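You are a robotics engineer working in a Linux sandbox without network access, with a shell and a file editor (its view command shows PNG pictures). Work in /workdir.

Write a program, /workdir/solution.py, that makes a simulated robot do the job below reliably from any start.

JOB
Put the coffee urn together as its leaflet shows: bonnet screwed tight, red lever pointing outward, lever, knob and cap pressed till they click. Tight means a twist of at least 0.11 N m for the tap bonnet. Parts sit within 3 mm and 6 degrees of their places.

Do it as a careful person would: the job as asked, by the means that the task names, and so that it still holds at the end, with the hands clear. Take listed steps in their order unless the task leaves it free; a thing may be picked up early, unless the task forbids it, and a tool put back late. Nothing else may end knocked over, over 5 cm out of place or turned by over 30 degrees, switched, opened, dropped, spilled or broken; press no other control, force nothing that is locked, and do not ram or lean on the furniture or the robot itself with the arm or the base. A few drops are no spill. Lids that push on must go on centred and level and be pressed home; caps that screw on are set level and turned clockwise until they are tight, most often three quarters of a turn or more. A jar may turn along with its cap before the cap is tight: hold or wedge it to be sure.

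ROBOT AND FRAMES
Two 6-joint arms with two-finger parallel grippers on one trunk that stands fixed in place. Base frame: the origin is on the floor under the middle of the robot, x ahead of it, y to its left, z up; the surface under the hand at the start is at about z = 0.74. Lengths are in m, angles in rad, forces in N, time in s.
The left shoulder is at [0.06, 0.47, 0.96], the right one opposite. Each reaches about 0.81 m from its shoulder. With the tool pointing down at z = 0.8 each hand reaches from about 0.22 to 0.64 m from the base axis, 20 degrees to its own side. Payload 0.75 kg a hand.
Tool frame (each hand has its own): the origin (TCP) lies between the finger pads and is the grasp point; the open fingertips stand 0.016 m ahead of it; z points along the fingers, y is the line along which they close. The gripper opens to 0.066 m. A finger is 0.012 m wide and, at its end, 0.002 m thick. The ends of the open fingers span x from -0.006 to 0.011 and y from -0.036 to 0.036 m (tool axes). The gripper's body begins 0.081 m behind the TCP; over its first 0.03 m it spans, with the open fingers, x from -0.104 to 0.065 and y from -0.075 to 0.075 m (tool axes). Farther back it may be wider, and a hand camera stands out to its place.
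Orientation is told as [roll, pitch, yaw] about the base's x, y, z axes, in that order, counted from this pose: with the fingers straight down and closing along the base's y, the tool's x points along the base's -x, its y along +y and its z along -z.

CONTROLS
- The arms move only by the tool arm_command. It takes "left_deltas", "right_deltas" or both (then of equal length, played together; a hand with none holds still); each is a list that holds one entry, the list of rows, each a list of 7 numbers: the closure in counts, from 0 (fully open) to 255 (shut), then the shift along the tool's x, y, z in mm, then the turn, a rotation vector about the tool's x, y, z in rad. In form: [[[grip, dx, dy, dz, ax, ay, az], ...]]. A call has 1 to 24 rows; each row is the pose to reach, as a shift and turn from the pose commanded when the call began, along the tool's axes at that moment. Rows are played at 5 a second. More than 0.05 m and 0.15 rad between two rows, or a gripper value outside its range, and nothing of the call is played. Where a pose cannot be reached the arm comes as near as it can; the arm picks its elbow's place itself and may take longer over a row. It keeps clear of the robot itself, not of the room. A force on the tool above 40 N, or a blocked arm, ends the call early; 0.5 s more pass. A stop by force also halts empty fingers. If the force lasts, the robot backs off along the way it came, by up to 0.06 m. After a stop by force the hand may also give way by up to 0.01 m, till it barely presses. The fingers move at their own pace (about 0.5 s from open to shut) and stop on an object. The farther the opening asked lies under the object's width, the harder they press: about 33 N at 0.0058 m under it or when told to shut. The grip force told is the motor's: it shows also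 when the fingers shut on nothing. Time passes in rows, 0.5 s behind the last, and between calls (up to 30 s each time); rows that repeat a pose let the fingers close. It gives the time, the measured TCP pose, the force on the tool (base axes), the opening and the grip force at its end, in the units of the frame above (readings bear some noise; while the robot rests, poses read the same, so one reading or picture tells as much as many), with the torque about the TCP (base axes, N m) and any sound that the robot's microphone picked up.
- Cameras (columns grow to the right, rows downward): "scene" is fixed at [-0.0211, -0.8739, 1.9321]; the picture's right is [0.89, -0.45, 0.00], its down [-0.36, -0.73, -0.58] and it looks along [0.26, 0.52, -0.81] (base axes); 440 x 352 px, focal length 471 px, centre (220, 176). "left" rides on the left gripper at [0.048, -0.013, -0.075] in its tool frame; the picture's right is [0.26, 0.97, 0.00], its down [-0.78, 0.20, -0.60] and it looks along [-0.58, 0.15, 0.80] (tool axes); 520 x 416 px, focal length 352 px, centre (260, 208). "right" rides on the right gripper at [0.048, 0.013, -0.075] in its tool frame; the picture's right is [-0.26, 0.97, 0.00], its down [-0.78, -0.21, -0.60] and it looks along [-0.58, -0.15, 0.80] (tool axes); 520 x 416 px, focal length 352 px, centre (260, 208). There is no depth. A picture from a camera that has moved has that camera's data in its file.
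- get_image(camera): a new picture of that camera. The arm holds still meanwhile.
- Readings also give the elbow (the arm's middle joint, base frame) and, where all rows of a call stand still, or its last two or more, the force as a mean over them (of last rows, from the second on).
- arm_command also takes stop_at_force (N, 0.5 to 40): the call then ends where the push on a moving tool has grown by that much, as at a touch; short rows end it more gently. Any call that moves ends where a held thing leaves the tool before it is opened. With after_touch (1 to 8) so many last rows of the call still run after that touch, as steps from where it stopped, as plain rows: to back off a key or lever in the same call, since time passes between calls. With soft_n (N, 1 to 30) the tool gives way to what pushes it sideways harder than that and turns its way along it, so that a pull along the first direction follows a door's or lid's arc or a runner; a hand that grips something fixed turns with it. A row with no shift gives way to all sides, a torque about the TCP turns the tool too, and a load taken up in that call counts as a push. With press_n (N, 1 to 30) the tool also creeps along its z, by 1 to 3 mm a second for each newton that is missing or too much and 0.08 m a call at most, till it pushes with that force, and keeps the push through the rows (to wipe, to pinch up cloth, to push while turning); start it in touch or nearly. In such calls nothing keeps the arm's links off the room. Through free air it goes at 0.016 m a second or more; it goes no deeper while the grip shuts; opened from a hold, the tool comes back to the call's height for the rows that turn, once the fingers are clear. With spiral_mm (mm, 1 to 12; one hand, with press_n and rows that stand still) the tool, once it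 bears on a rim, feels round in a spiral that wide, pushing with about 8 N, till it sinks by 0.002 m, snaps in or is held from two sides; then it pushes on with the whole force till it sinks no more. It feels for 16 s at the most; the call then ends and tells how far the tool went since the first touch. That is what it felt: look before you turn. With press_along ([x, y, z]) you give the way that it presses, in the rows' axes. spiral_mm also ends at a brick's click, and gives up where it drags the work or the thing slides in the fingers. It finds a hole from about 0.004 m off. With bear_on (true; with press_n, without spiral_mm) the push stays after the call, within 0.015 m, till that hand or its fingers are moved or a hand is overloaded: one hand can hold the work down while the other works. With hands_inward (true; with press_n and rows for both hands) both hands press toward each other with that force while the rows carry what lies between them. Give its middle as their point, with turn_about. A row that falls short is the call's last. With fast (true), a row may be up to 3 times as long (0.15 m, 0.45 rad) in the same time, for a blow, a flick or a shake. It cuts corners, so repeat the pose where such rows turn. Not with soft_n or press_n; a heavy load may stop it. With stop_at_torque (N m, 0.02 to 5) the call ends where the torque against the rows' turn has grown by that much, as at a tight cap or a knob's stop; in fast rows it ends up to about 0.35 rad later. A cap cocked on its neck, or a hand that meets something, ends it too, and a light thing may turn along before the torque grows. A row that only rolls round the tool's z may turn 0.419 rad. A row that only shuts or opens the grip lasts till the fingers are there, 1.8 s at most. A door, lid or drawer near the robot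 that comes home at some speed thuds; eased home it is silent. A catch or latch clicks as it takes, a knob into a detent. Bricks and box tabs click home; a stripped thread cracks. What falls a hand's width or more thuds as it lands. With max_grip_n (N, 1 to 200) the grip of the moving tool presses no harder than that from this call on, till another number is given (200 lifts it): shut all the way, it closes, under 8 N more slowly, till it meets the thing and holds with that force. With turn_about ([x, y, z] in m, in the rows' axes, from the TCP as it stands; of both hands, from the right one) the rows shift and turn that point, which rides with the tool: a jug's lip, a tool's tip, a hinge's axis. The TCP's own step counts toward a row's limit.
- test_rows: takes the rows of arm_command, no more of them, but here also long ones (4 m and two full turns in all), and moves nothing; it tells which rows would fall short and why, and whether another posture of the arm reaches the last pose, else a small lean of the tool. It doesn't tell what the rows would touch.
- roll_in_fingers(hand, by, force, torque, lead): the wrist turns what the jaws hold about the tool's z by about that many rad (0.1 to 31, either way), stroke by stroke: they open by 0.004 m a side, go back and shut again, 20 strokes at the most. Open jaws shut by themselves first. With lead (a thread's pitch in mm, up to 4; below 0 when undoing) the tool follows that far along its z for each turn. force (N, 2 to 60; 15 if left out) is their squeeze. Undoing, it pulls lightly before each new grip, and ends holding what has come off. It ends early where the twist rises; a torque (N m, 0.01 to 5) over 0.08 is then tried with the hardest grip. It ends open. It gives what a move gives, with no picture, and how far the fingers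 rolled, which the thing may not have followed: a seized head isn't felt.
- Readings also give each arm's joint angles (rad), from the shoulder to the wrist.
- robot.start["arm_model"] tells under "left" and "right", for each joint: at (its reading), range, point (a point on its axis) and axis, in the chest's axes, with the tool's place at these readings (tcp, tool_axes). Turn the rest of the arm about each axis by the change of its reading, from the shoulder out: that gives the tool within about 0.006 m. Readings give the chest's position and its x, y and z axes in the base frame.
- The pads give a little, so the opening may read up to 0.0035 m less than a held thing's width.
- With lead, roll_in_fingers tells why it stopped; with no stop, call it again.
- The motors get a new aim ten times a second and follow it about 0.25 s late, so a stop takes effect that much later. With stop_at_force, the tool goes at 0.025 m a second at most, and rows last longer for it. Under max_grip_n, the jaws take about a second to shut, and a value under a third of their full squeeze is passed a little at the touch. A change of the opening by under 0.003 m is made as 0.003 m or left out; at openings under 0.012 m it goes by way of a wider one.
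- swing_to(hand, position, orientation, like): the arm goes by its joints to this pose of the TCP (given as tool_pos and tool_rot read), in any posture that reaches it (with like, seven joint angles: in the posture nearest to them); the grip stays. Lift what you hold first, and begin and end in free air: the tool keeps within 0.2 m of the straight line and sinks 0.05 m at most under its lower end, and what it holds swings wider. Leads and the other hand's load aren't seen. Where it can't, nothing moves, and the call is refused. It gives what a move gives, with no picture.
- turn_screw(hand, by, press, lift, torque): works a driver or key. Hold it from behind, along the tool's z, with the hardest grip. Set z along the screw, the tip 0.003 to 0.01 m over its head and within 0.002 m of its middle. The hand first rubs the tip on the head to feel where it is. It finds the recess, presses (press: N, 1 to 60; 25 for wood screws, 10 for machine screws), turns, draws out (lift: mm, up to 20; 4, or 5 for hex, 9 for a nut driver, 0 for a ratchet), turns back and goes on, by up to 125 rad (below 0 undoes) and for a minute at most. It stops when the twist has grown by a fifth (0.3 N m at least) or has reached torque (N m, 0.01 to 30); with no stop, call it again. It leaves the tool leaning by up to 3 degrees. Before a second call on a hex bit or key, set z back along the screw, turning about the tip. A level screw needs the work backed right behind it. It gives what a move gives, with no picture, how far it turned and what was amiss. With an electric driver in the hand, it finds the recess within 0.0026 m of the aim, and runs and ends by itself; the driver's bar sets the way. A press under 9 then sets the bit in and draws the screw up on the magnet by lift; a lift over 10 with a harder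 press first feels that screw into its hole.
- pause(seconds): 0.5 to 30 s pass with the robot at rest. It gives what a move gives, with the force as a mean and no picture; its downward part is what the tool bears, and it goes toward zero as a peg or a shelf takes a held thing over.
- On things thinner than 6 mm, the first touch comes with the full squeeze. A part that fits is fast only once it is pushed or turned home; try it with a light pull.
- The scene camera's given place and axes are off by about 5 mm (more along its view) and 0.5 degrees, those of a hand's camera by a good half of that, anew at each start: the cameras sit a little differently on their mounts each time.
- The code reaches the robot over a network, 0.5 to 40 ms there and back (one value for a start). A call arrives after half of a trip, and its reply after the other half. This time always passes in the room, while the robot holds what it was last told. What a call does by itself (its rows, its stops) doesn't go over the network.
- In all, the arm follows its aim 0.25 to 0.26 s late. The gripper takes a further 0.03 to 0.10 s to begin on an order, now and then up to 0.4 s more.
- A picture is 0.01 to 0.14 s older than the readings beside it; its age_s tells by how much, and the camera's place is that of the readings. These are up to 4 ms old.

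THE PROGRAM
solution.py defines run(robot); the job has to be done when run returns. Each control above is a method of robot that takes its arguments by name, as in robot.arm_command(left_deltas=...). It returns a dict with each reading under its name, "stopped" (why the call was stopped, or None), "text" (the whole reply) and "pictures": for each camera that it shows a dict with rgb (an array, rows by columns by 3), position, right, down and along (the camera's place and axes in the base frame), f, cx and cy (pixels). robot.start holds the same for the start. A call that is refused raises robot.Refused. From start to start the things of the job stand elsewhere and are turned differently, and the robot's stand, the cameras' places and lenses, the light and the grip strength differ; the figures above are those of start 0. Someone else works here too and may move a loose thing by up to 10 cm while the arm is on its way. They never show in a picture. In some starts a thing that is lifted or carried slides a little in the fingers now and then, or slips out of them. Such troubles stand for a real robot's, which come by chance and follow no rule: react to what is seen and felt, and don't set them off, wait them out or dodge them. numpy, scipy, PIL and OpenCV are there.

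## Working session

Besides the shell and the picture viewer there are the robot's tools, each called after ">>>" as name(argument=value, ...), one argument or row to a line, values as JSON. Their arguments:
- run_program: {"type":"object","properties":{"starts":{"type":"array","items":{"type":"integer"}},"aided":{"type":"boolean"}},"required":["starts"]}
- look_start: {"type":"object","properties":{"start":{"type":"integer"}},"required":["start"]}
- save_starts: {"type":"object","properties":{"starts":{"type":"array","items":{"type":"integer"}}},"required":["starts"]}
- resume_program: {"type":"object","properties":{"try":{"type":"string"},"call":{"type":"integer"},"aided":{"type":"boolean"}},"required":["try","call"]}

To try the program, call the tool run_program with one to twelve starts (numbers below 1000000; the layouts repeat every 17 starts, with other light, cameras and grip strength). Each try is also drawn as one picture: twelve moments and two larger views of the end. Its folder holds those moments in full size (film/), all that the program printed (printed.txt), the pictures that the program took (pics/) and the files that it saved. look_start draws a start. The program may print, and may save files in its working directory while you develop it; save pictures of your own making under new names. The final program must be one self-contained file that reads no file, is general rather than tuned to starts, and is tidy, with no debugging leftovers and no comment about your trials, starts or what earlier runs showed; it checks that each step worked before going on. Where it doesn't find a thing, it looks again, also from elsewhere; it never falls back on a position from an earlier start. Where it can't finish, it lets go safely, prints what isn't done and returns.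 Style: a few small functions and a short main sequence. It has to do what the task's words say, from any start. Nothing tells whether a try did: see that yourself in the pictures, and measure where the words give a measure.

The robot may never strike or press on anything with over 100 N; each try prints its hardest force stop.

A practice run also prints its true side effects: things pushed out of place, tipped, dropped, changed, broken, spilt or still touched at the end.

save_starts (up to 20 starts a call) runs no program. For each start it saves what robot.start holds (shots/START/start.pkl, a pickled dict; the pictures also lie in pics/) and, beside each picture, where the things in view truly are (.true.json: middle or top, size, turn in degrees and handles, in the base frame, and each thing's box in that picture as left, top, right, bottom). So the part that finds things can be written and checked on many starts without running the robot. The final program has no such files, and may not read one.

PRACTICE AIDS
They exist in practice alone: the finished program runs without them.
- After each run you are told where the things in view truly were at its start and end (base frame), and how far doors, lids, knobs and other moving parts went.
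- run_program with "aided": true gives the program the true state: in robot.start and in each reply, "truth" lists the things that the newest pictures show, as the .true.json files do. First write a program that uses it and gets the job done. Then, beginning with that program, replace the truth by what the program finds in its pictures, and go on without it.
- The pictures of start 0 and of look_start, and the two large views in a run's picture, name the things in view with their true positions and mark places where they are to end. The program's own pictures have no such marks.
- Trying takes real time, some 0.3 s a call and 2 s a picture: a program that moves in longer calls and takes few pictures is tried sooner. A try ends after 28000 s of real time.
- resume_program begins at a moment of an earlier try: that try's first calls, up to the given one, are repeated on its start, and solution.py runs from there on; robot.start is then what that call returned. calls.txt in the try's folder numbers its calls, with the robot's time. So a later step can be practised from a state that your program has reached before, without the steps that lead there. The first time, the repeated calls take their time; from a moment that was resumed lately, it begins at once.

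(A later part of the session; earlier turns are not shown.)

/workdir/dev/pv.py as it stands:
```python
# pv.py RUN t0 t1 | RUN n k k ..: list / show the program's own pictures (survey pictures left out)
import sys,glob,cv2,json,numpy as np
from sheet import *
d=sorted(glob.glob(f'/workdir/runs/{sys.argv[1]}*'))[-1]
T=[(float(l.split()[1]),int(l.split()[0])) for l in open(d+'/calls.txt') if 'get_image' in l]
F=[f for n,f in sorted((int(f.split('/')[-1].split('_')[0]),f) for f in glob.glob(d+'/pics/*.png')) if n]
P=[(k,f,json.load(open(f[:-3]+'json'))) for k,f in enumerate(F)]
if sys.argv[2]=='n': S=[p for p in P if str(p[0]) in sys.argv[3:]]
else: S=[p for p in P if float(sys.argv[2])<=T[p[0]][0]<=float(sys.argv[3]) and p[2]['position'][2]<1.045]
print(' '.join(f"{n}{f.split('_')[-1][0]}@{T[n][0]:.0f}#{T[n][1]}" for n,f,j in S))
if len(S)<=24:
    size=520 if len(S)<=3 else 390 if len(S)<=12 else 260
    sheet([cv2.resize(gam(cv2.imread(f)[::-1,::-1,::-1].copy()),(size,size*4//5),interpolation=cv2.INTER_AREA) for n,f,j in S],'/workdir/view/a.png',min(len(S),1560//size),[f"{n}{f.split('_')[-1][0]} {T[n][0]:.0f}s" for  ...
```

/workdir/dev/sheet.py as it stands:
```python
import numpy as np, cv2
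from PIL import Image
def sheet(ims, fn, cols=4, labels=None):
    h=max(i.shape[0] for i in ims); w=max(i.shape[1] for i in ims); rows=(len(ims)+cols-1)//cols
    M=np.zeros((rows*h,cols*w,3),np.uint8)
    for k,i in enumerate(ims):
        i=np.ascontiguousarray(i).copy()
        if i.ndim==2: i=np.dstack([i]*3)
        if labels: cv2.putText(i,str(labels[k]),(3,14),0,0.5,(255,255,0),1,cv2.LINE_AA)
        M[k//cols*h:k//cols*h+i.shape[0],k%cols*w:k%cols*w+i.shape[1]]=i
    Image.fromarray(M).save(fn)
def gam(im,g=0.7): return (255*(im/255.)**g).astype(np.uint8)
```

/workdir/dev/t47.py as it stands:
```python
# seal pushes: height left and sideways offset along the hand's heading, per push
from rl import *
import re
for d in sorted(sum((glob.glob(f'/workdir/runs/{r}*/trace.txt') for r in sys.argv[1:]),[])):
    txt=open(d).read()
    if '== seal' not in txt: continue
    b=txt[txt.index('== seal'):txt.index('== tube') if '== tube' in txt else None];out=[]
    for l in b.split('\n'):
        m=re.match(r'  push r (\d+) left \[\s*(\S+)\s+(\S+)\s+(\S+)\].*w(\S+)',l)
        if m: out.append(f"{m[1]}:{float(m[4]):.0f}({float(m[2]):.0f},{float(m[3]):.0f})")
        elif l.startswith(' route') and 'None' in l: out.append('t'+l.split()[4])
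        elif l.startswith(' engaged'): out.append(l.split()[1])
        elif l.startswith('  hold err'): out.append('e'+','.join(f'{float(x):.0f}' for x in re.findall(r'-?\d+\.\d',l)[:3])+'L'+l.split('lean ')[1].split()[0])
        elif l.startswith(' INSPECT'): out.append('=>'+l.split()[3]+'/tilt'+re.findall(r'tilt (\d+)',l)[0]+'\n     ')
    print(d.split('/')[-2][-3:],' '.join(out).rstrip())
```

```bash
cd /workdir/dev; cat hooks.py tr.py rl.py
```

```text
# ===== dev hooks
import pickle, time, copy
LOG = dict(views=[], fits=[], moves=[], notes=[])
TRUTH = {}
NAMES={'coffee urn':'urn','tap plunger':'plunger','tap spring':'spring','tap bonnet':'bonnet','tap lever':'lever','gauge seal':'seal','gauge tube':'tube','gauge cap':'cap','pump tube':'pump','grounds basket':'basket','water spreader':'spreader','urn lid':'lid','sight knob':'knob'}
np.set_printoptions(precision=1, suppress=True, linewidth=200, floatmode='fixed')
def true_pose(t):
    n=t['name'];R=rot_z(np.radians(t['yaw']-90));p=np.r_[t['centre'][:2],t['foot_top_z'][0]]
    if n=='coffee urn': p=p+R@[-.027,-.026,0]
    if n=='tap lever': p=p+R@[-.0165,0,0]
    return Pose(p,R)
def plain(b): return dict(name=b.name, pose=(b.pose.p.copy(), b.pose.R.copy()), pieces={k:(v.p.copy(), v.R.copy()) for k,v in b.pieces.items()}, cov=b.covariance.copy())
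def _look(self):
    r = self.robot.get_image(camera=self.name); pic = r['pictures'][self.name]
    v = View(self, pic); v.index = len(LOG['views'])
    for t in r.get('truth') or []:
        if t['name'] in NAMES: TRUTH[NAMES[t['name']]] = dict(t, view=v.index)
    LOG['views'].append(dict(arm=self.name, q=self.q, width=self.width, f=pic['f'], cx=pic['cx'], cy=pic['cy'], t=self.reply['t'], truth=r.get('truth'),
        jpg=cv2.imencode('.png', pic['rgb'])[1]))
    return v
Arm.look = _look
_refit = refit
VERBOSE = True; SURVEYED = [0]
def refit(body, views, others=(), **k):
    before = plain(body); p0 = body.pose; view = views[-1]
    q = _refit(body, views, others, **k)
    import sys
    f = sys._getframe(1); tag = f.f_code.co_name
    if tag == 'refit_among': tag = sys._getframe(2).f_code.co_name + '*'
    LOG['fits'].append(dict(view=view.index, views=[v.index for v in views], tag=tag, before=before, after=plain(body), quality=q, others=[plain(o) for o in others if o is not body]))
    if VERBOSE and view.index >= SURVEYED[0]: print(f"  fit{len(LOG['fits'])-1} v{view.index} {tag} {'+'.join(list(body.pieces)[:2])} q{q:.2f} d", p0.twist_to(body.pose)*[1e3,1e3,1e3,57.3,57.3,57.3])
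    return q
_play = Arm.play
def play(self, aims, **options):
    q0 = self.q; _play(self, aims, **options); r = self.reply; n = self.name
    extra = [l for l in r['text'].split('\n') if not l.startswith(('t:', 'left_', 'right_', 'chest', 'left joints allow', 'right joints allow')) and l.strip()]
    LOG['moves'].append(dict(arm=n, q0=q0, aims=np.array(aims), q=self.q, trim=self.trim.copy(), F=r[n+'_contact_force'], T=r[n+'_wrist_torque'], t=r['t'], w=self.width, g=r[n+'_grasp_force'], extra=extra, held=self.held and self.held.name))
    extra = [l for l in extra if 'picture' not in l.lower() and not l.startswith(('truth', 'stops so far'))]
    if extra or r['stopped']: print('  TEXT', r['t'], r['stopped'], [e[:150] for e in extra[:3]])
Arm.play = play
def dump(cell):
    LOG['cal'] = {a.name: dict(zero=a.zero, shift=a.shift, mount=(a.mount.p, a.mount.R), table_colour=a.table_colour) for a in cell.arms}
    pickle.dump(LOG, open('log.pkl', 'wb'))
def force(arm): return np.array(arm.reply[arm.name+'_contact_force'])
_print, _trace = print, open('trace.txt', 'w')
def print(*a, file=None, **k): _print(*a, file=_trace, flush=True, **k)
import traceback, os
def now(cell=None): return f"t{CELL[0].arms[0].reply['t']:.0f}/{CELL[0].arms[1].reply['t']:.0f} {time.strftime('%X')}"
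CELL = []
def rel(name):
    t, u = TRUTH.get(name), TRUTH.get('urn')
    if not t or not u: return ''
    up = true_pose(u); f = FITS[name]; c = up.into(np.array(t['centre'])) * 1000 - np.r_[f.site, f.seat + SHAPES[name][0].top * 500]
    if name == 'lever': c[0] -= 16
    return f"TRUE v{t['view']} d{c} tilt {t['tilt']} yaw {wrap(np.radians(t['yaw'] - u['yaw'])) * 57.3:.0f} urn {(up.p * 1000).round()[:2]} {u['yaw']} {u['tilt']}"
def wrapped(name, after=None, before=None):
    inner = globals()[name]
    def outer(*a, **k):
        if before: before(*a, **k)
        r = inner(*a, **k)
        if after: after(r, *a, **k)
        return r
    globals()[name] = outer
def lat(job): return (job.part.pose.p - job.place(job.height).p)[:2] * 1000
def tilt_of(g): return round(np.degrees(np.arctan2(-g.R[2,0], -g.R[2,2])))
def _stock(r, cell):
    SURVEYED[0] = 0; out = []
    for n, b in cell.bodies.items():
        if n in TRUTH:
            c = b.pose.out(UP * SHAPES[n][0].top / 2 + [.016 * (n == 'lever'), 0, 0]) if n != 'urn' else b.pose.p
            e = norm((c - (TRUTH[n]['centre'] if n != 'urn' else true_pose(TRUTH[n]).p))[:2]) * 1e3
            if e > 8 or b.fallen != (TRUTH[n]['tilt'] > 50): out.append(f"{n} off {e:.0f} fallen {b.fallen} {TRUTH[n]}")
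    print('STOCK', now(), 'missing', [n for n in FITS if n not in cell.bodies and n not in cell.pieces], out)
wrapped('take_stock', _stock, lambda cell: SURVEYED.__setitem__(0, 1e9))
wrapped('clear_hands', None, lambda cell: CELL or CELL.append(cell))
wrapped('fit_part', lambda r, cell, n, again: dump(cell), lambda cell, n, again: print('==', n, now()))
wrapped('plan', lambda r, *a: print(f' route {r.arm.name} c{r.cost:.1f} tilt {tilt_of(r.grasp)}', r.spot and (r.spot.p * 1000).round()))
wrapped('grip', lambda r, arm, part, fit: print(f" grip w{arm.width * 1000:.1f} g{arm.reply[arm.name + '_grasp_force']}"))
wrapped('clarity', lambda r, b, v, o: print(f"  expect {b.name} v{v[-1].index} {r:.2f}"))
wrapped('engage', lambda r, job: print(f' engaged h{job.height:.1f} lat', lat(job)))
wrapped('lower', lambda r, arm, goal: print(f' lowered {arm.name[0]} left', (arm.pose.p - goal.p) * 1000, 'F', force(arm)))
wrapped('push', lambda r, arm, goal, F: print(f'  push {arm.name[0]} {-F[2]:.0f} left', (arm.pose.p - goal.p) * 1000, 'F', force(arm), f'w{arm.width * 1000:.1f}'))
wrapped('screw', lambda r, job: print(f' screwed h{job.height:.1f}', np.round(np.array(job.twists) * 100).astype(int), job.fastened))
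wrapped('follow', lambda r, job, h: print(f'  follow {r} h{job.height:.1f} at', job.place(0).p[:2] * 1000, rel('bonnet')[:40]))
wrapped('set_on_thread', lambda r, job: print(f' on thread h{job.height:.1f}'))
wrapped('tamp', None, lambda job, f: print(' TAMP'))
wrapped('grip_again', None, lambda job: print(' AGAIN'))
def _insp(r, job):
    e = job.place(job.fit.seat).inv() @ job.part.pose; d = job.route.turn.R @ e.p * 1000
    print(f' INSPECT {job.name} {r} {job.error:.2f} d{d} lean {np.degrees(e.lean):.1f} yaw {np.degrees(e.yaw):.0f} fast {job.fastened}', rel(job.name))
wrapped('find_on_urn', _insp)
_look2 = Arm.look; SEEN = {}
def look(self):
    v = _look2(self)
    for n, t in TRUTH.items():
        if t['view'] == v.index:
            c = np.array(t['centre']); held = any(a.held and a.held.name == n for a in CELL[0].arms)
            if n in SEEN and not held and not SEEN[n][1] and norm(c - SEEN[n][0]) > 0.005: print('  MOVED', n, f'v{SEEN[n][2]}->v{v.index}', ((c - SEEN[n][0]) * 1000).round(), 'to', (c * 1000).round(), 'tilt', t['tilt'])
            SEEN[n] = c, held, v.index
    return v
Arm.look = look
def _hold(r, arm, view, others=()):
    t = TRUTH.get(arm.held.name)
    if t and t['view'] == view.index:
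        c = arm.held.pose.out(UP * SHAPES[arm.held.name][0].top / 2 + [.016 * (arm.held.name == 'lever'), 0, 0])
        print('  hold err', (c - t['centre']) * 1000, f"lean {np.degrees(arm.held.pose.lean):.0f}/{t['tilt']} w{arm.width * 1000:.1f}")
wrapped('check_hold', _hold)
def _exam(r, cell, part):
    t = TRUTH.get(part.name, {}); c = part.pose.out(UP * SHAPES[part.name][0].top / 2 + [.016 * (part.name == 'lever'), 0, 0])
    print(f" EXAM {part.name} v{len(LOG['views']) - 1} q{r:.2f} lean {np.degrees(part.pose.lean):.0f}/{t.get('tilt')} at", (c * 1000).round(), 'err', ((c - t.get('centre', 0)) * 1000).round(), f"tv{t.get('view')}")
wrapped('examine', _exam)
_jump = Arm.jump
def jump(self, aim):
    q = self.q; _jump(self, aim)
    if np.abs(aim - q).max() > .1 or self.aim is not aim: print('  jump', self.name[0], self.aim is aim, q * 57.3, aim * 57.3, self.reply['stopped'])
Arm.jump = jump
_run = run
def run(robot):
    try: _run(robot)
    except Exception: traceback.print_exc(file=_trace); traceback.print_exc()
    print('END', now()); dump(CELL[0])
    _print(' | '.join(l.strip() for l in open('trace.txt') if not l.startswith((' ', '==', 'STOCK')))[-400:])
from off import *
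load('defg')
class Run:
    def __init__(s,name):
        s.dir=sorted(glob.glob(f'/workdir/runs/{name}*'))[-1];s.L=pickle.load(open(s.dir+'/log.pkl','rb'));s.cache={}
    def arm(s,n):
        a=Arm.__new__(Arm);c=s.L['cal'][n];a.name=n;a.side=1 if n=='left' else -1;a.zero=c['zero'];a.shift=c['shift'];a.mount=Pose(*c['mount']);a.table_colour=c['table_colour'];a.held=None;return a
    def view(s,i):
        if i not in s.cache:
            d=s.L['views'][i];a=s.arm(d['arm']);a.q=d['q'];a.width=d['width']
            v=View(a,dict(d,rgb=cv2.imdecode(d['jpg'],1)));v.truth={NAMES.get(t['name'],t['name']):t for t in d['truth'] or []};v.index=i;s.cache[i]=v
        return s.cache[i]
    def body(s,d):
        b=Body(d['name'],Pose(*d['pose']),{k:Pose(*v) for k,v in d['pieces'].items()});b.covariance=d['cov'];return b
    def fit(s,i):
        f=s.L['fits'][i];return s.view(f['view']),s.body(f['before']),s.body(f['after']),[s.body(o) for o in f['others']],f
    def show(s,i,size=390,which='after',full=False):
        v,b0,b1,o,f=s.fit(i);b=b1 if which=='after' else b0
        if full or 'urn' in b.pieces: im=cv2.resize(overlay(v,[b],o),(size,size*4//5),interpolation=cv2.INTER_AREA)
        else:
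            P=b.edges(v,o)[0];P=P if len(P) else b.pose.p[None];c=(P.max(0)+P.min(0))/2;im=overlay(v,[b],o,c,max(.018,.6*norm(P.max(0)-P.min(0))),size)
        return im,f"{i} {f['tag'][-8:]} {list(b.pieces)[-1]} {f['quality']:.2f}"
    def raw(s,i,size=390): return cv2.resize(gam(s.view(i).rgb)[::-1,::-1],(size,size*4//5),interpolation=cv2.INTER_AREA),f'v{i}'
if __name__=='__main__':
    r=Run(sys.argv[1]);A=sys.argv[2:];size=520 if len(A)<=3 else 390 if len(A)<=8 else 310
    o=[r.raw(int(a[1:]),size) if a[0]=='v' else r.show(int(a[1:]),size,full=True) if a[0]=='F' else r.show(int(a[1:]),size,'before') if a[0]=='b' else r.show(int(a),size) for a in A]
    sheet([x[0] for x in o],'/workdir/view/a.png',min(len(A),1560//size),[x[1] for x in o])
```

```bash
cd /workdir/dev; python3 t47.py 023 027 028 029 | cut -c1-420; python3 pv.py 031_start164 700 2000; python3 pv.py 031_start165 350 1200
```

```text
t70 t20 e-1,1,2L0/0 e-1,0,3L0/1 h57.3 2:15(0,0) 5:13(0,-0) 4:11(-0,-1) 5:11(-0,-1) 8:9(-1,-2) 8:8(-1,-2) 9:6(-1,-3) 9:4(-1,-3) 9:3(-1,-3) 10:3(-1,-3) 13:2(-1,-3) 15:2(-2,-3) 17:1(-2,-3) 20:0(-2,-3) =>0.26/tilt1
t76 e-1,-1,1L87/93 e-0,0,-2L1/179 t20 e-1,0,0L0/179 e-2,0,-0L0/180 h55.9 2:13(-1,1) 2:13(-1,1) 5:10(-1,0) 5:9(-2,0) 5:8(-2,0) 7:5(-2,0) 6:3(-3,0) 6:3(-3,0) 9:3(-2,-0) 12:3(-2,-0) 14:2(-3,-0) 17:0(-3,-2) =>0.17/tilt180
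t78 t30 e1,1,1L1/0 e0,-0,1L1/0 h55.8 2:13(0,-0) 4:11(0,-1) 4:11(0,-1) 7:9(-0,-1) 7:8(-1,-1) 8:5(-1,-1) 7:3(-1,-1) 7:3(-1,-1) 10:3(-1,-1) 13:2(-1,-1) 15:2(-2,-2) 18:2(-2,-2) 20:2(-2,-2) 23:0(-3,-2) =>0.20/tilt1
t79 t30 e-4,-1,3L1/0 e-4,-1,4L1/0 h47.4 2:5(1,0) 4:4(1,0) 5:3(1,1) 7:1(-0,1) =>1.01/tilt0
      2:7(-0,0) 4:6(-0,0) 6:4(-1,0) 6:3(-1,0) 7:2(-2,1) 10:2(-2,1) 12:2(-2,0) 15:2(-2,0) 17:2(-2,0) 20:1(-3,0) 23:1(-3,-0) =>0.24/tilt2
t80 t30 e-6,4,6L2/1 e-6,3,6L0/2 h59.2 2:13(0,-0) 1:12(2,0) 4:10(2,0) 4:10(2,-0) 7:10(1,-0) 10:8(0,-1) 11:8(-0,-2) 13:7(-1,-2) 15:7(-1,-1) 17:6(-2,-1) 19:4(-2,-2) 19:4(-3,-2) 21:3(-3,-2) 24:3(-3,-2) 25:3(-4,-2) =>0.24/tilt0
t81 t30 t30 e-2,5,1L0/1 e-3,4,2L0/1 h57.3 2:15(0,-1) 4:13(-0,-2) 3:13(-0,-2) 6:11(-1,-2) 7:10(-1,-2) 8:8(-1,-3) 9:8(-1,-3) 12:8(-1,-3) 14:8(-1,-3) 17:7(-2,-2) 19:3(-5,-4) 16:0(-5,-4) =>0.75/tilt8
t82 t20 e2,-2,2L1/0 e2,-2,2L1/1 h55.4 2:12(1,-0) 3:11(1,-1) 4:11(1,-1) 7:9(0,-1) 7:7(-1,-0) 7:5(-1,-0) 7:4(-2,0) 8:4(-2,0) 11:4(-2,0) 14:3(-2,-0) 17:2(-2,-1) 18:2(-3,-2) 21:0(-3,-3) =>0.29/tilt1
t84 t30 e-2,-0,2L0/1 e-2,0,2L0/1 h59.5 2:18(0,0) 5:17(0,0) 7:16(0,-0) 8:11(-2,-5) 5:4(-4,-11) =>4.82/tilt45
      e0,3,-1L5/17 h52.1 2:10(1,1) 4:9(1,1) 6:8(1,1) 8:8(1,1) 10:7(1,1) 12:7(1,1) 15:7(1,1) 18:6(-1,0) 19:3(-2,-1) 19:-5(-4,-6) =>1.29/tilt4
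      =>1.28/tilt4
      2:8(0,-1) 5:8(1,-1) 7:7(0,-1) 10:6(-0,-1) 11:4(-1,-2) 11:3(-2,-2) 13:3(-2,-2) 16:3(-2,-2) 18:3(-3,-2) 21:-0(-3,-3) =>0.10/tilt0
t88 t30 e4,-1,1L1/0 e5,-1,2L1/1 h53.6 2:11(0,-0) 4:10(0,-1) 6:9(0,-2) 7:8(-0,-2) 9:7(-0,-2) 10:5(-1,-1) 11:3(-1,-1) 10:2(-1,-1) 12:1(-2,-1) 14:1(-1,-1) 17:1(-2,-1) 20:0(-2,-1) =>0.47/tilt1
t92 t40 e0,1,1L1/1 e1,0,2L1/1 h43.5 2:0(1,-1) =>3.57/tilt22
      e0,-0,1L4/7 h57.2 2:15(0,0) 4:12(-0,-0) 3:11(-0,-1) 5:11(-1,-1) 8:9(-2,-2) 8:7(-2,-2) 7:4(-2,-2) 6:2(-2,-2) 7:2(-1,-2) 10:2(-1,-2) 13:2(-1,-2) 16:2(-1,-2) 19:2(-2,-2) 21:-0(-2,-3) =>0.23/tilt2
t94 t20 e-1,1,4L0/0 e-1,0,4L0/1 h57.3 2:14(-0,0) 3:13(-0,0) 4:11(-0,0) 5:10(-1,-0) 6:9(-1,-0) 7:7(-2,-1) 7:6(-2,-1) 9:4(-2,-1) 9:4(-2,-1) 12:4(-2,-1) 14:4(-2,-1) 17:3(-2,-1) 20:3(-2,-1) 23:3(-3,-1) 25:2(-3,-1) =>0.29/tilt2
124 t30 e-3,-1,3L1/0 e-3,-1,3L1/0 h55.6 2:13(0,-0) 4:12(-0,-0) 5:11(-0,-0) 7:11(-0,-0) 9:10(-0,-1) 11:9(-1,-2) 12:1(-2,-4) =>0.37/tilt6
125 t20 e2,-3,1L1/0 e1,-3,1L0/1 h55.4 2:13(1,1) 5:11(0,-0) 3:10(-0,-1) 6:8(-0,-1) 5:6(0,-1) 6:6(0,-1) 8:3(-0,-2) 7:2(-0,-2) 9:1(-0,-2) 11:1(-0,-2) 13:1(-0,-2) 16:1(-0,-2) =>0.41/tilt0
126 t40 e-1,-1,2L0/0 e-1,-1,1L1/0 h59.4 2:16(0,-1) 4:16(1,-3) 5:12(1,-7) 3:9(1,-11) 2:7(1,-13) 2:3(1,-14) 1:1(4,-13) =>3.98/tilt26
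      e-0,-0,1L2/6 h56.8 2:14(1,-2) 3:9(1,-4) 0:8(1,-5) 2:8(2,-5) 4:5(2,-5) 2:3(2,-5) 3:3(2,-4) 6:3(2,-3) 9:3(2,-2) 11:2(2,-1) 14:1(1,-1) 15:0(0,-1) =>0.26/tilt4
127 e0,-0,-0L90/90 e1,-2,0L0/180 t20 e-1,-0,2L1/179 e-1,-1,2L1/179 h54.9 2:12(1,-0) 3:10(1,-0) 4:9(1,-1) 5:8(1,-1) 7:6(0,-1) 6:5(-0,-2) 9:3(-0,-2) 9:2(-0,-2) 10:2(-0,-2) 13:1(-0,-2) 15:1(-1,-2) =>0.41/tilt180
128 t30 e-2,-1,2L0/0 e-2,-1,3L1/0 h58.3 2:16(1,-0) 3:16(1,-0) 6:14(1,-3) 6:11(1,-6) 4:6(0,-10) =>4.95/tilt39
      e-0,1,2L1/12 h54.7 2:11(0,-0) 2:11(0,-0) 5:9(0,-1) 5:9(0,-1) 8:7(-0,-1) 8:6(-1,-1) 10:5(-1,-1) 12:4(-1,-0) 13:4(-2,-0) 15:1(-2,-1) =>0.83/tilt7
129 t30 e-0,0,2L1/1 e-1,0,2L1/1 h57.6 2:15(1,-0) 4:11(0,-2) 2:10(0,-2) 3:9(1,-2) 4:8(1,-2) 6:6(1,-2) 5:3(0,-3) 4:3(-0,-3) 7:3(-0,-3) 10:3(-0,-3) 13:2(-0,-3) 15:2(-1,-4) 18:2(-1,-4) 21:2(-1,-4) 23:1(-2,-4) =>0.36/tilt2
130 t30 e-4,-2,4L1/0 e-4,-2,3L1/0 h56.5 2:12(1,0) 1:12(1,0) 4:10(1,-0) 5:10(1,-1) 7:8(-0,-1) 7:7(-1,-2) 9:4(-1,-2) 7:2(-2,-2) 7:2(-2,-2) 10:2(-2,-2) 13:1(-2,-2) 15:0(-2,-2) =>0.38/tilt1
131 t30 e-6,3,3L2/1 e-7,2,4L1/1 h55.6 2:9(-0,-0) 3:6(-0,0) 1:5(0,1) 3:3(0,1) 3:3(0,1) 5:1(-0,0) 6:1(-1,0) 9:1(-1,-0) =>1.58/tilt1
      2:3(-4,-1) 4:3(-5,-1) 7:3(-6,-1) 10:3(-6,-0) 13:3(-7,-1) 16:3(-7,-1) 18:3(-7,-1) 21:2(-8,-0) 24:2(-8,-0) 25:1(-8,-0) 25:1(-9,-0) =>0.34/tilt0
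132 t30 e-4,4,3L0/0 e-5,4,2L1/0 h58.3 2:15(-0,-2) 1:14(0,-2) 3:14(0,-2) 6:12(0,-2) 6:11(0,-3) 8:10(-0,-3) 9:8(-0,-3) 10:6(-1,-4) 9:3(-2,-4) 8:3(-2,-5) 10:2(-2,-5) 13:2(-3,-5) 16:1(-3,-5) =>0.31/tilt1
139 t30 e3,-1,0L1/0 e3,-0,0L1/1 h57.2 2:14(-0,-1) 1:13(-0,-1) 2:12(-0,-1) 4:10(0,-2) 5:8(0,-2) 4:7(-0,-2) 6:4(-0,-2) 5:4(-1,-3) 7:4(-1,-3) 10:4(-1,-3) 13:4(-1,-3) 16:4(-1,-3) 19:3(-2,-3) 21:2(-2,-3) 23:2(-3,-3) 25:0(-3,-4) =>0.23/tilt3
143 t40 e-0,0,0L1/0 e-1,-0,1L1/1 h57.5 2:15(-1,-0) 2:14(-1,-1) 4:12(-1,-1) 4:11(-0,-0) 5:10(0,0) 7:10(0,0) 9:7(-1,0) 9:6(-1,-0) 9:5(-2,-1) 10:4(-2,-1) 13:3(-3,-2) 14:2(-3,-3) 16:1(-3,-4) =>0.10/tilt2
141 t30 e-4,-2,2L1/0 e-4,-2,2L1/0 h55.0 2:13(0,1) 3:10(-0,1) 3:10(-1,1) 6:10(-0,0) 8:8(-1,1) 9:8(-1,1) 11:7(-1,1) 13:6(-2,1) 15:3(-3,-1) 13:2(-3,-1) 13:1(-3,-2) 16:1(-3,-2) =>0.14/tilt0
144 e-0,-0,1L90/90 e1,-2,0L10/170 t20 e-1,-0,1L0/179 e-1,-0,1L0/180 h56.3 2:14(0,1) 3:14(0,1) 5:12(-0,-0) 6:12(-1,-1) 9:8(-2,-2) 6:6(-2,-3) 7:6(-2,-3) 9:3(-2,-4) 8:2(-2,-4) 9:2(-2,-4) 12:1(-1,-3) 14:1(-1,-3) 17:1(-2,-3) =>0.16/tilt179
145 t30 e-2,-0,3L0/0 e-1,-0,4L1/0 h58.3 2:17(0,0) 4:17(0,0) 7:16(0,-1) 8:16(0,-2) 11:5(-1,-9) =>5.04/tilt45
      e0,4,1L4/17 h44.0 2:3(1,1) 5:1(1,-0) =>2.13/tilt12
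      2:10(-0,-2) 5:10(-0,-2) 8:7(-0,-3) 7:6(-1,-4) 8:5(-1,-4) 10:5(-1,-4) 13:5(-1,-4) 16:5(-1,-4) 19:4(-2,-3) 21:4(-2,-3) 23:2(-3,-4) 23:1(-3,-4) 25:1(-3,-5) =>0.18/tilt4
147 t30 e-4,-3,3L1/1 e-5,-2,3L1/0 h56.8 2:13(-0,-1) 1:13(-1,-1) 3:11(-1,-2) 3:11(-0,-2) 6:9(-1,-2) 6:7(-1,-2) 7:4(-1,-2) 5:4(-1,-2) 8:3(-1,-2) 10:3(-1,-2) 13:3(-1,-3) 15:2(-1,-3) 18:2(-2,-4) 20:0(-2,-4) =>0.14/tilt0
148 e-6,2,5L1/0 t40 e-7,2,4L2/1 e-6,2,4L1/1 h59.0 2:17(0,-1) 3:17(0,-1) 6:13(-1,-1) 3:12(-0,-1) 4:11(0,-1) 6:10(0,-0) 8:10(0,-0) 10:7(-1,-2) 9:5(-2,-3) 9:3(-2,-3) 10:3(-3,-3) 12:3(-3,-3) 15:3(-3,-3) 18:2(-3,-3) 20:2(-3,-3) 22:0(-4,-3) =>0.13/tilt0
149 t30 e-5,4,2L1/1 e-5,3,2L0/1 h59.4 2:14(0,-0) 2:12(0,0) 2:11(0,-0) 4:11(0,-0) 6:9(-0,-1) 7:9(-0,-1) 9:5(-2,-2) 6:4(-2,-2) 9:4(-2,-2) 12:4(-2,-3) 15:4(-3,-3) 17:3(-4,-4) 18:-1(-4,-5) =>0.11/tilt0
151 e0,-1,2L2/1 t30 e-1,-0,4L2/0 e-2,-1,3L1/2 h57.5 2:16(1,-0) 4:14(1,-0) 4:14(1,-1) 6:12(-0,-1) 7:11(-0,-2) 8:10(-1,-2) 9:9(-1,-2) 10:7(-2,-2) 10:6(-2,-2) 13:4(-2,-1) 13:4(-2,-1) 16:4(-3,-2) 18:4(-3,-2) 21:3(-3,-2) 23:3(-4,-3) 25:2(-4,-4) 25:1(-5,-4) =>0.17/tilt1
156 t30 t30 e3,-1,0L1/0 e3,-1,0L1/1 h54.3 2:12(0,-1) 4:10(0,-2) 3:8(0,-2) 4:6(-0,-3) 3:4(-0,-3) 3:4(-0,-4) 6:4(-0,-4) 9:3(-0,-4) 12:3(-0,-5) 13:2(-1,-5) 16:2(-1,-5) 19:1(-1,-5) =>0.21/tilt2
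82l@722#435 83l@723#437 85r@737#442 86r@739#444 87r@746#448 88r@748#450 90r@761#459 91r@766#463 92l@778#471 93l@780#473 94r@825#506 95r@827#508 96r@832#510 97r@834#512 98r@840#515 99r@842#517 101r@858#528 102r@862#532 103r@892#555 104r@894#557 107r@908#564 108r@911#566 110r@925#575 111r@930#579 114r@962#602 115r@964#604 116r@973#609 117r@975#611 120r@1017#640 121r@1019#642 122r@1025#644 123r@1027#646 124r@1038#652 125r@1041#654 127r@1056#663 128r@1062#668 129r@1091#690 130r@1093#692 132l@1108#697 133l@1110#699 134l@1122#705 135l@1124#707 137l@1143#718 138l@1144#720 139l@1166#738 140l@1168#740 141l@1182#747 142l@1210#769 143l@1212#771 144l@1229#781 145l@1253#801 146l@1255#803 147l@1264#810 148l@1292#832 149l@1294#834 150l@1309#842 151l@1336#863 152l@1337#865 153l@1353#874 154l@1365#883 176l@1517#951 177l@1518#953 178l@1521#955 179l@1523#957 180l@1538#965 181l@1561#984 182l@1563#986 183l@1578#995 184l@1606#1017 185l@1608#1019 186l@1612#1021 187l@1614#1023 188l@1624#1028 189l@1627#1030 191l@1643#1040 192l@1646#1043 197l@1692#1072 198l@1694#1074 201l@1717#1088
45l@355#190 46l@357#192 48l@373#201 49l@377#205 50l@404#224 51l@415#232 52l@426#239 53l@436#246 54l@446#253 55l@456#260 56l@469#269 57l@479#276 58l@490#283 59l@499#290 60l@512#299 61l@522#306 62l@532#313 63l@542#320 64l@554#328 65l@564#335 66l@574#342 67l@584#349 68l@594#356 69l@604#363 70l@614#370 71l@625#377 72l@637#385 73l@652#397 74l@654#399 75r@679#404 76r@681#406 77r@690#411 79l@718#427 80l@720#429 81l@725#432 82l@728#434 84l@744#444 85l@751#449 86l@781#473 87l@783#475 88r@807#481 89r@809#483 90r@822#491 92r@839#503 93r@841#505 94r@848#508 95r@850#510 117l@980#562 118l@982#564 120r@1007#569 121r@1009#571 122r@1021#577 123r@1023#579 124r@1041#591 145r@1182#651 146r@1184#653 148r@1195#657 149r@1197#659
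```

View /workdir/runs/031_start161/film.png

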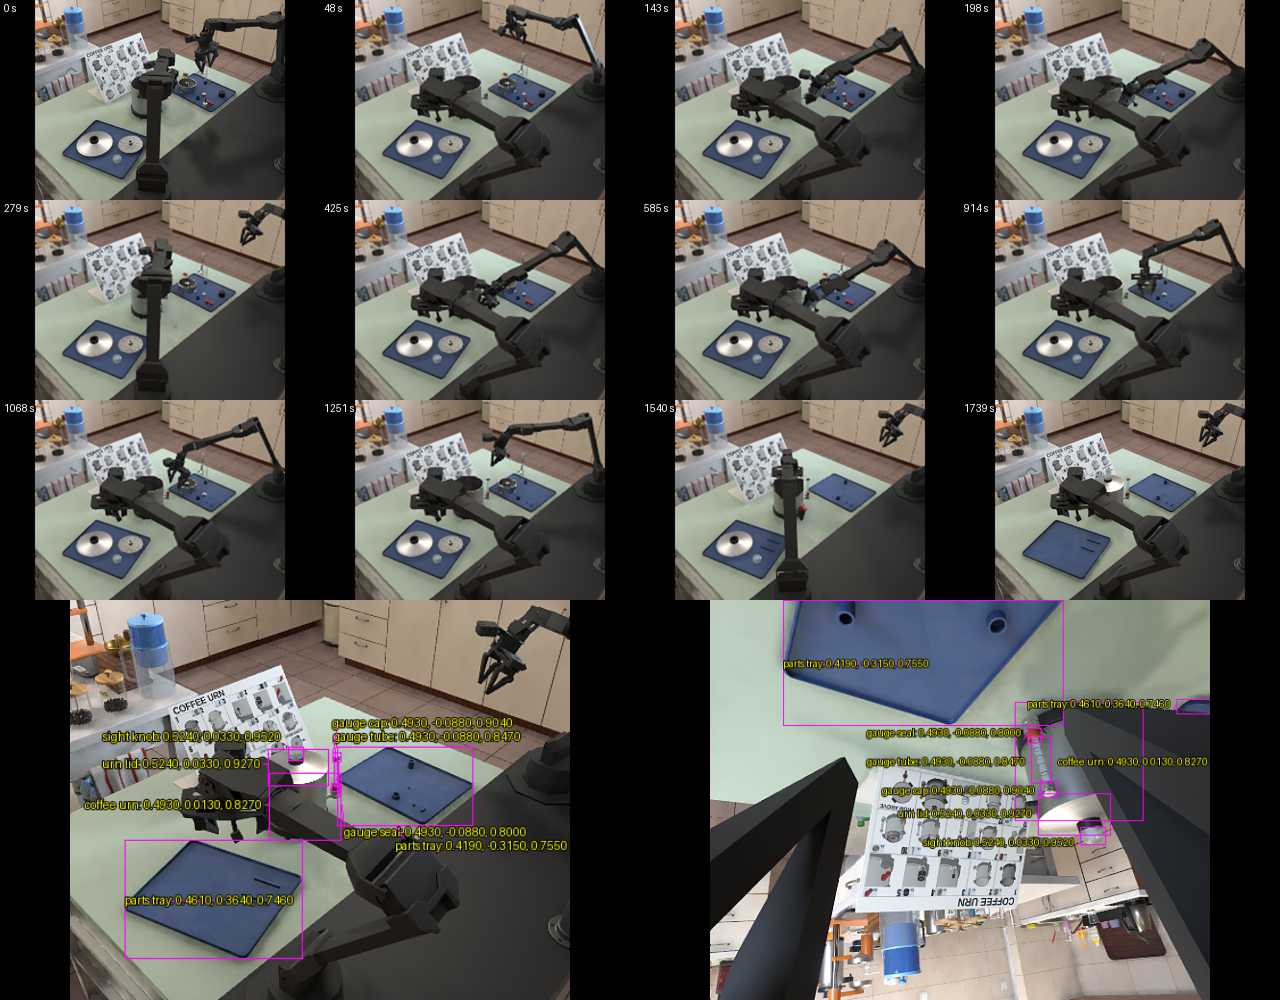

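```bash
cd /workdir/dev; python3 pv.py 031_start164 n 137 138 139 140 141 142 143 144 145 146 147 148 149 150 151 152 153 154 176 177 180 181 182 183
```

```text
137l@1143#718 138l@1144#720 139l@1166#738 140l@1168#740 141l@1182#747 142l@1210#769 143l@1212#771 144l@1229#781 145l@1253#801 146l@1255#803 147l@1264#810 148l@1292#832 149l@1294#834 150l@1309#842 151l@1336#863 152l@1337#865 153l@1353#874 154l@1365#883 176l@1517#951 177l@1518#953 180l@1538#965 181l@1561#984 182l@1563#986 183l@1578#995
```

View /workdir/view/a.png

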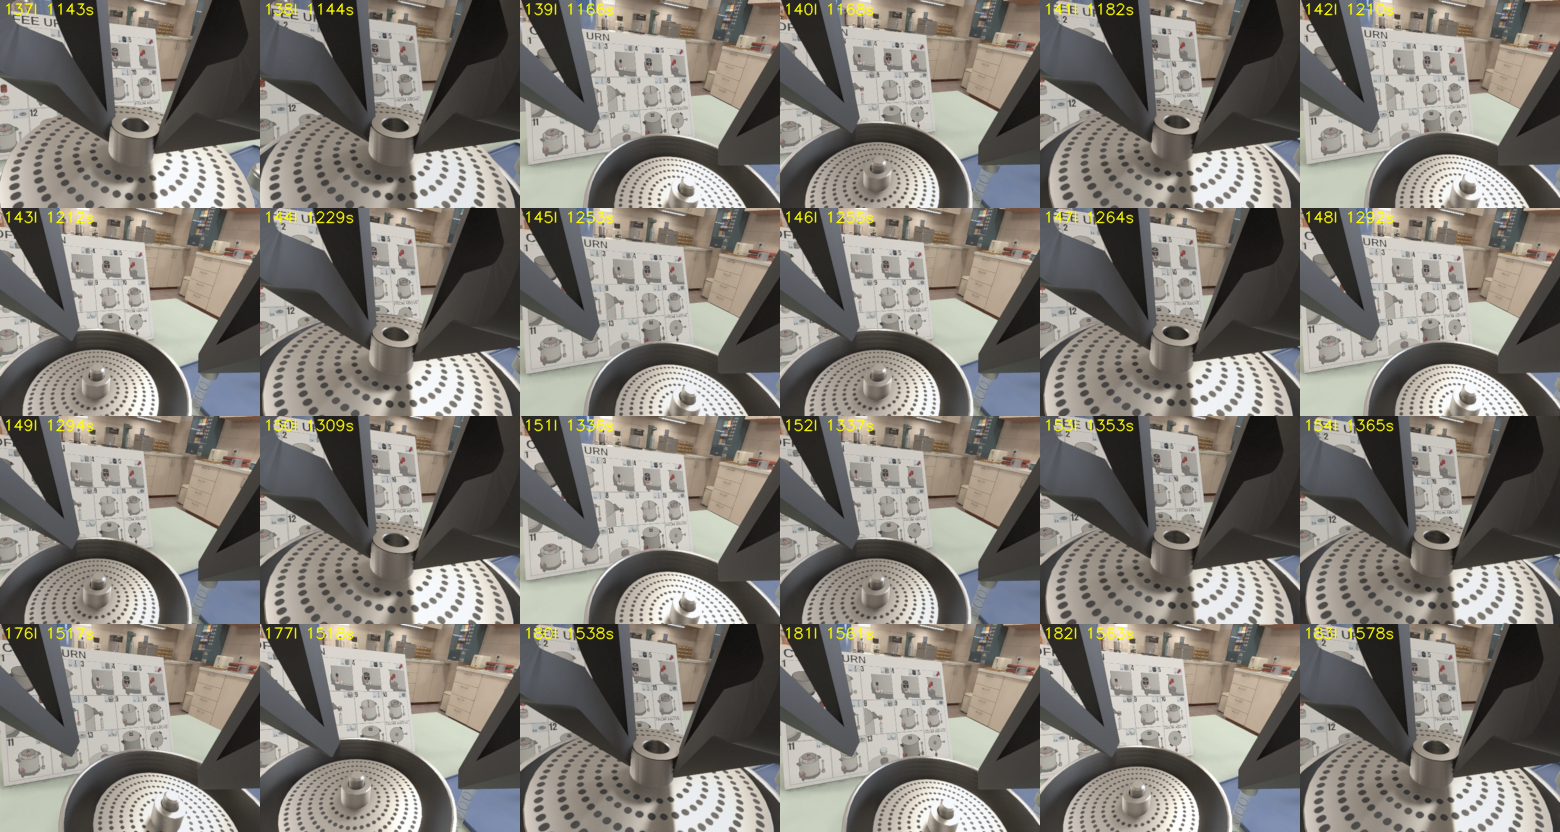

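```bash
cd /workdir/runs; for p in pump basket spreader; do grep -h "INSPECT $p" 027*/trace.txt 028*/trace.txt 029*/trace.txt | sed -E 's/ fast.*TRUE v[0-9]+//; s/ yaw [-0-9]+ urn.*//; s/ yaw [-0-9]+//; s/ INSPECT //' | tr -s ' ' | paste -sd'|' | fold -w 220; done; cd ../dev;  python3 pv.py 031_start165 n 88 89 90 92 93 94 95 117 118 120 121 122 123 124 145 146 148 149
```

```text
pump True 0.54 d[-0.0 0.3 1.6] lean 0.5 d[-1.3 1.0 0.1] tilt 0|pump True 0.59 d[-0.1 0.1 1.7] lean 0.4 d[0.7 0.6 0.1] tilt 0|pump True 0.47 d[-0.2 0.4 1.3] lean 0.3 d[-0.1 1.0 0.1] tilt 0|pump True 0.48 d[ 0.1 -0.1 1.4] 
lean 0.4 d[ 1.3 -0.5 0.1] tilt 0|pump True 0.53 d[ 0.2 -0.1 1.6] lean 0.3 d[0.9 1.1 0.1] tilt 0|pump True 0.33 d[-0.1 0.0 1.0] lean 0.1 d[-0.0 -1.0 0.1] tilt 0|pump True 0.55 d[ 0.1 -0.1 1.6] lean 0.2 d[-0.4 -0.4 0.1] ti
lt 0|pump True 0.52 d[-0.2 -0.2 1.6] lean 0.1 d[-0.7 0.5 0.1] tilt 0|pump True 0.60 d[-0.3 0.1 1.8] lean 0.8 d[0.3 1.7 0.1] tilt 0|pump True 0.34 d[-0.5 0.3 0.8] lean 0.2 d[-0.5 1.0 0.1] tilt 0|pump True 0.26 d[-0.2 0.0 
0.8] lean 0.4 d[-0.5 -0.5 0.1] tilt 0|pump True 0.34 d[ 0.1 -0.3 0.9] lean 0.4 d[ 1.0 -1.0 0.1] tilt 0|pump True 0.39 d[ 0.1 -0.3 1.1] lean 0.3 d[-0.2 -1.4 0.1] tilt 0|pump True 0.48 d[0.0 0.2 1.4] lean 0.5 d[0.3 0.8 0.1
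] tilt 0|pump True 0.51 d[0.0 0.3 1.5] lean 0.6 d[0.3 0.8 0.1] tilt 0|pump True 0.60 d[ 0.1 -0.1 1.8] lean 0.5 d[-0.9 -0.2 0.1] tilt 0|pump True 0.75 d[-0.3 -0.2 2.2] lean 0.5 d[-0.4 0.4 0.1] tilt 0|pump True 0.31 d[ 0.0
 -0.1 0.9] lean 0.2 d[-0.2 -0.6 0.1] tilt 0|pump True 0.42 d[-0.4 0.0 1.2] lean 0.2 d[-0.8 -0.0 0.1] tilt 0
basket True 0.21 d[-0.4 -0.4 0.3] lean 0.5 d[-1.3 -0.0 0.3] tilt 0|basket True 0.14 d[-0.4 0.2 0.1] lean 0.3 d[0.5 1.6 0.3] tilt 0|basket True 0.10 d[-0.2 0.1 0.2] lean 0.6 d[-0.1 1.0 0.3] tilt 0|basket True 0.18 d[-0.1 
-0.4 0.4] lean 0.2 d[1.1 0.5 0.3] tilt 0|basket True 0.08 d[-0.2 -0.0 0.1] lean 0.5 d[0.8 2.1 0.3] tilt 0|basket True 0.19 d[-0.4 0.4 0.0] lean 0.4 d[0.0 0.0 0.3] tilt 0|basket True 0.26 d[0.2 0.4 0.7] lean 1.0 d[ 0.5 -0
.2 0.3] tilt 0|basket True 0.24 d[-0.7 -0.1 -0.2] lean 0.2 d[-0.7 0.5 0.3] tilt 0|basket True 0.15 d[-0.3 0.2 -1.1] lean 0.7 d[0.3 1.7 0.3] tilt 0|basket True 0.15 d[ 0.1 -0.2 0.4] lean 0.3 d[0.4 0.7 0.3] tilt 0|basket T
rue 0.10 d[-0.1 0.1 0.2] lean 0.4 d[-0.4 0.5 0.3] tilt 0|basket True 0.26 d[-0.8 -0.2 -0.1] lean 0.2 d[ 1.0 -0.0 0.3] tilt 0|basket True 0.30 d[-0.5 -0.7 0.2] lean 0.4 d[-0.2 -1.4 0.3] tilt 0|basket True 0.09 d[0.1 0.2 0
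.2] lean 0.6 d[1.3 1.0 0.3] tilt 0|basket True 0.23 d[0.2 0.6 0.1] lean 0.7 d[1.3 1.0 0.3] tilt 0|basket True 0.27 d[-0.7 0.3 -0.3] lean 0.4 d[-0.9 -0.2 0.3] tilt 0|basket True 0.07 d[ 0.1 -0.2 -0.2] lean 0.4 d[-0.3 1.4 
0.3] tilt 0|basket True 0.13 d[-0.4 -0.1 0.1] lean 0.4 d[-0.2 -0.6 0.3] tilt 0|basket True 0.26 d[-0.5 -0.1 0.6] lean 0.3 d[-2.1 -0.7 0.3] tilt 0
spreader True 0.29 d[-0.8 0.3 -0.2] lean 0.9 d[-1.3 1.0 -0.5] tilt 0|spreader True 0.22 d[-0.2 0.6 0.2] lean 0.7 d[-0.5 1.4 -0.5] tilt 0|spreader True 0.16 d[-0.2 -0.2 0.2] lean 1.0 d[-0.1 1.0 -0.5] tilt 0|spreader True 
0.31 d[ 0.3 -0.1 -0.9] lean 0.3 d[ 2.3 -0.2 -0.5] tilt 0|spreader True 0.32 d[-0.7 0.3 -0.5] lean 0.5 d[ 0.8 2.1 -0.5] tilt 0|spreader True 0.45 d[ 0.5 -1.0 0.7] lean 0.9 d[ 0.0 0.0 -0.5] tilt 0|spreader True 0.14 d[-0.0
 0.4 -0.0] lean 0.8 d[-0.4 -0.4 -0.5] tilt 0|spreader True 0.10 d[ 0.0 -0.2 -0.2] lean 0.6 d[-0.7 0.5 -0.5] tilt 0|spreader True 0.51 d[ 0.8 -0.9 0.9] lean 0.2 d[ 0.3 1.7 -0.5] tilt 0|spreader True 0.29 d[-0.3 -0.8 -0.6]
 lean 0.4 d[ 0.1 -0.3 -0.5] tilt 0|spreader True 0.26 d[ 0.4 -0.7 0.0] lean 0.7 d[-0.5 -0.5 -0.5] tilt 0|spreader True 0.21 d[ 0.2 -0.6 -0.6] lean 0.4 d[ 2.0 -1.0 -0.5] tilt 0|spreader True 1.94 d[-2.6 0.7 5.2] lean 0.6 
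d[-0.4 -0.4 -0.5] tilt 0|spreader True 0.11 d[ 0.3 -0.0 -0.0] lean 0.7 d[ 0.8 -1.1 -0.5] tilt 0|spreader True 0.15 d[ 0.3 -0.2 -0.6] lean 0.6 d[ 1.5 0.1 -0.5] tilt 0|spreader True 1.77 d[-2.6 0.4 4.6] lean 0.5 d[ 0.3 0.8
 -0.5] tilt 0|spreader True 0.32 d[ 0.9 -0.4 -0.3] lean 0.5 d[ 2.5 0.3 -0.5] tilt 0|spreader True 0.29 d[-0.8 0.4 -0.4] lean 0.6 d[-0.8 0.8 -0.5] tilt 0|spreader True 0.15 d[ 0.2 0.4 -0.5] lean 0.3 d[-0.3 1.4 -0.5] tilt 
0|spreader True 0.09 d[ 0.1 -0.0 -0.3] lean 0.5 d[-0.2 -0.6 -0.5] tilt 0|spreader True 0.09 d[0.0 0.2 0.1] lean 0.5 d[-1.1 -1.0 -0.5] tilt 0
88r@807#481 89r@809#483 90r@822#491 92r@839#503 93r@841#505 94r@848#508 95r@850#510 117l@980#562 118l@982#564 120r@1007#569 121r@1009#571 122r@1021#577 123r@1023#579 124r@1041#591 145r@1182#651 146r@1184#653 148r@1195#657 149r@1197#659
```

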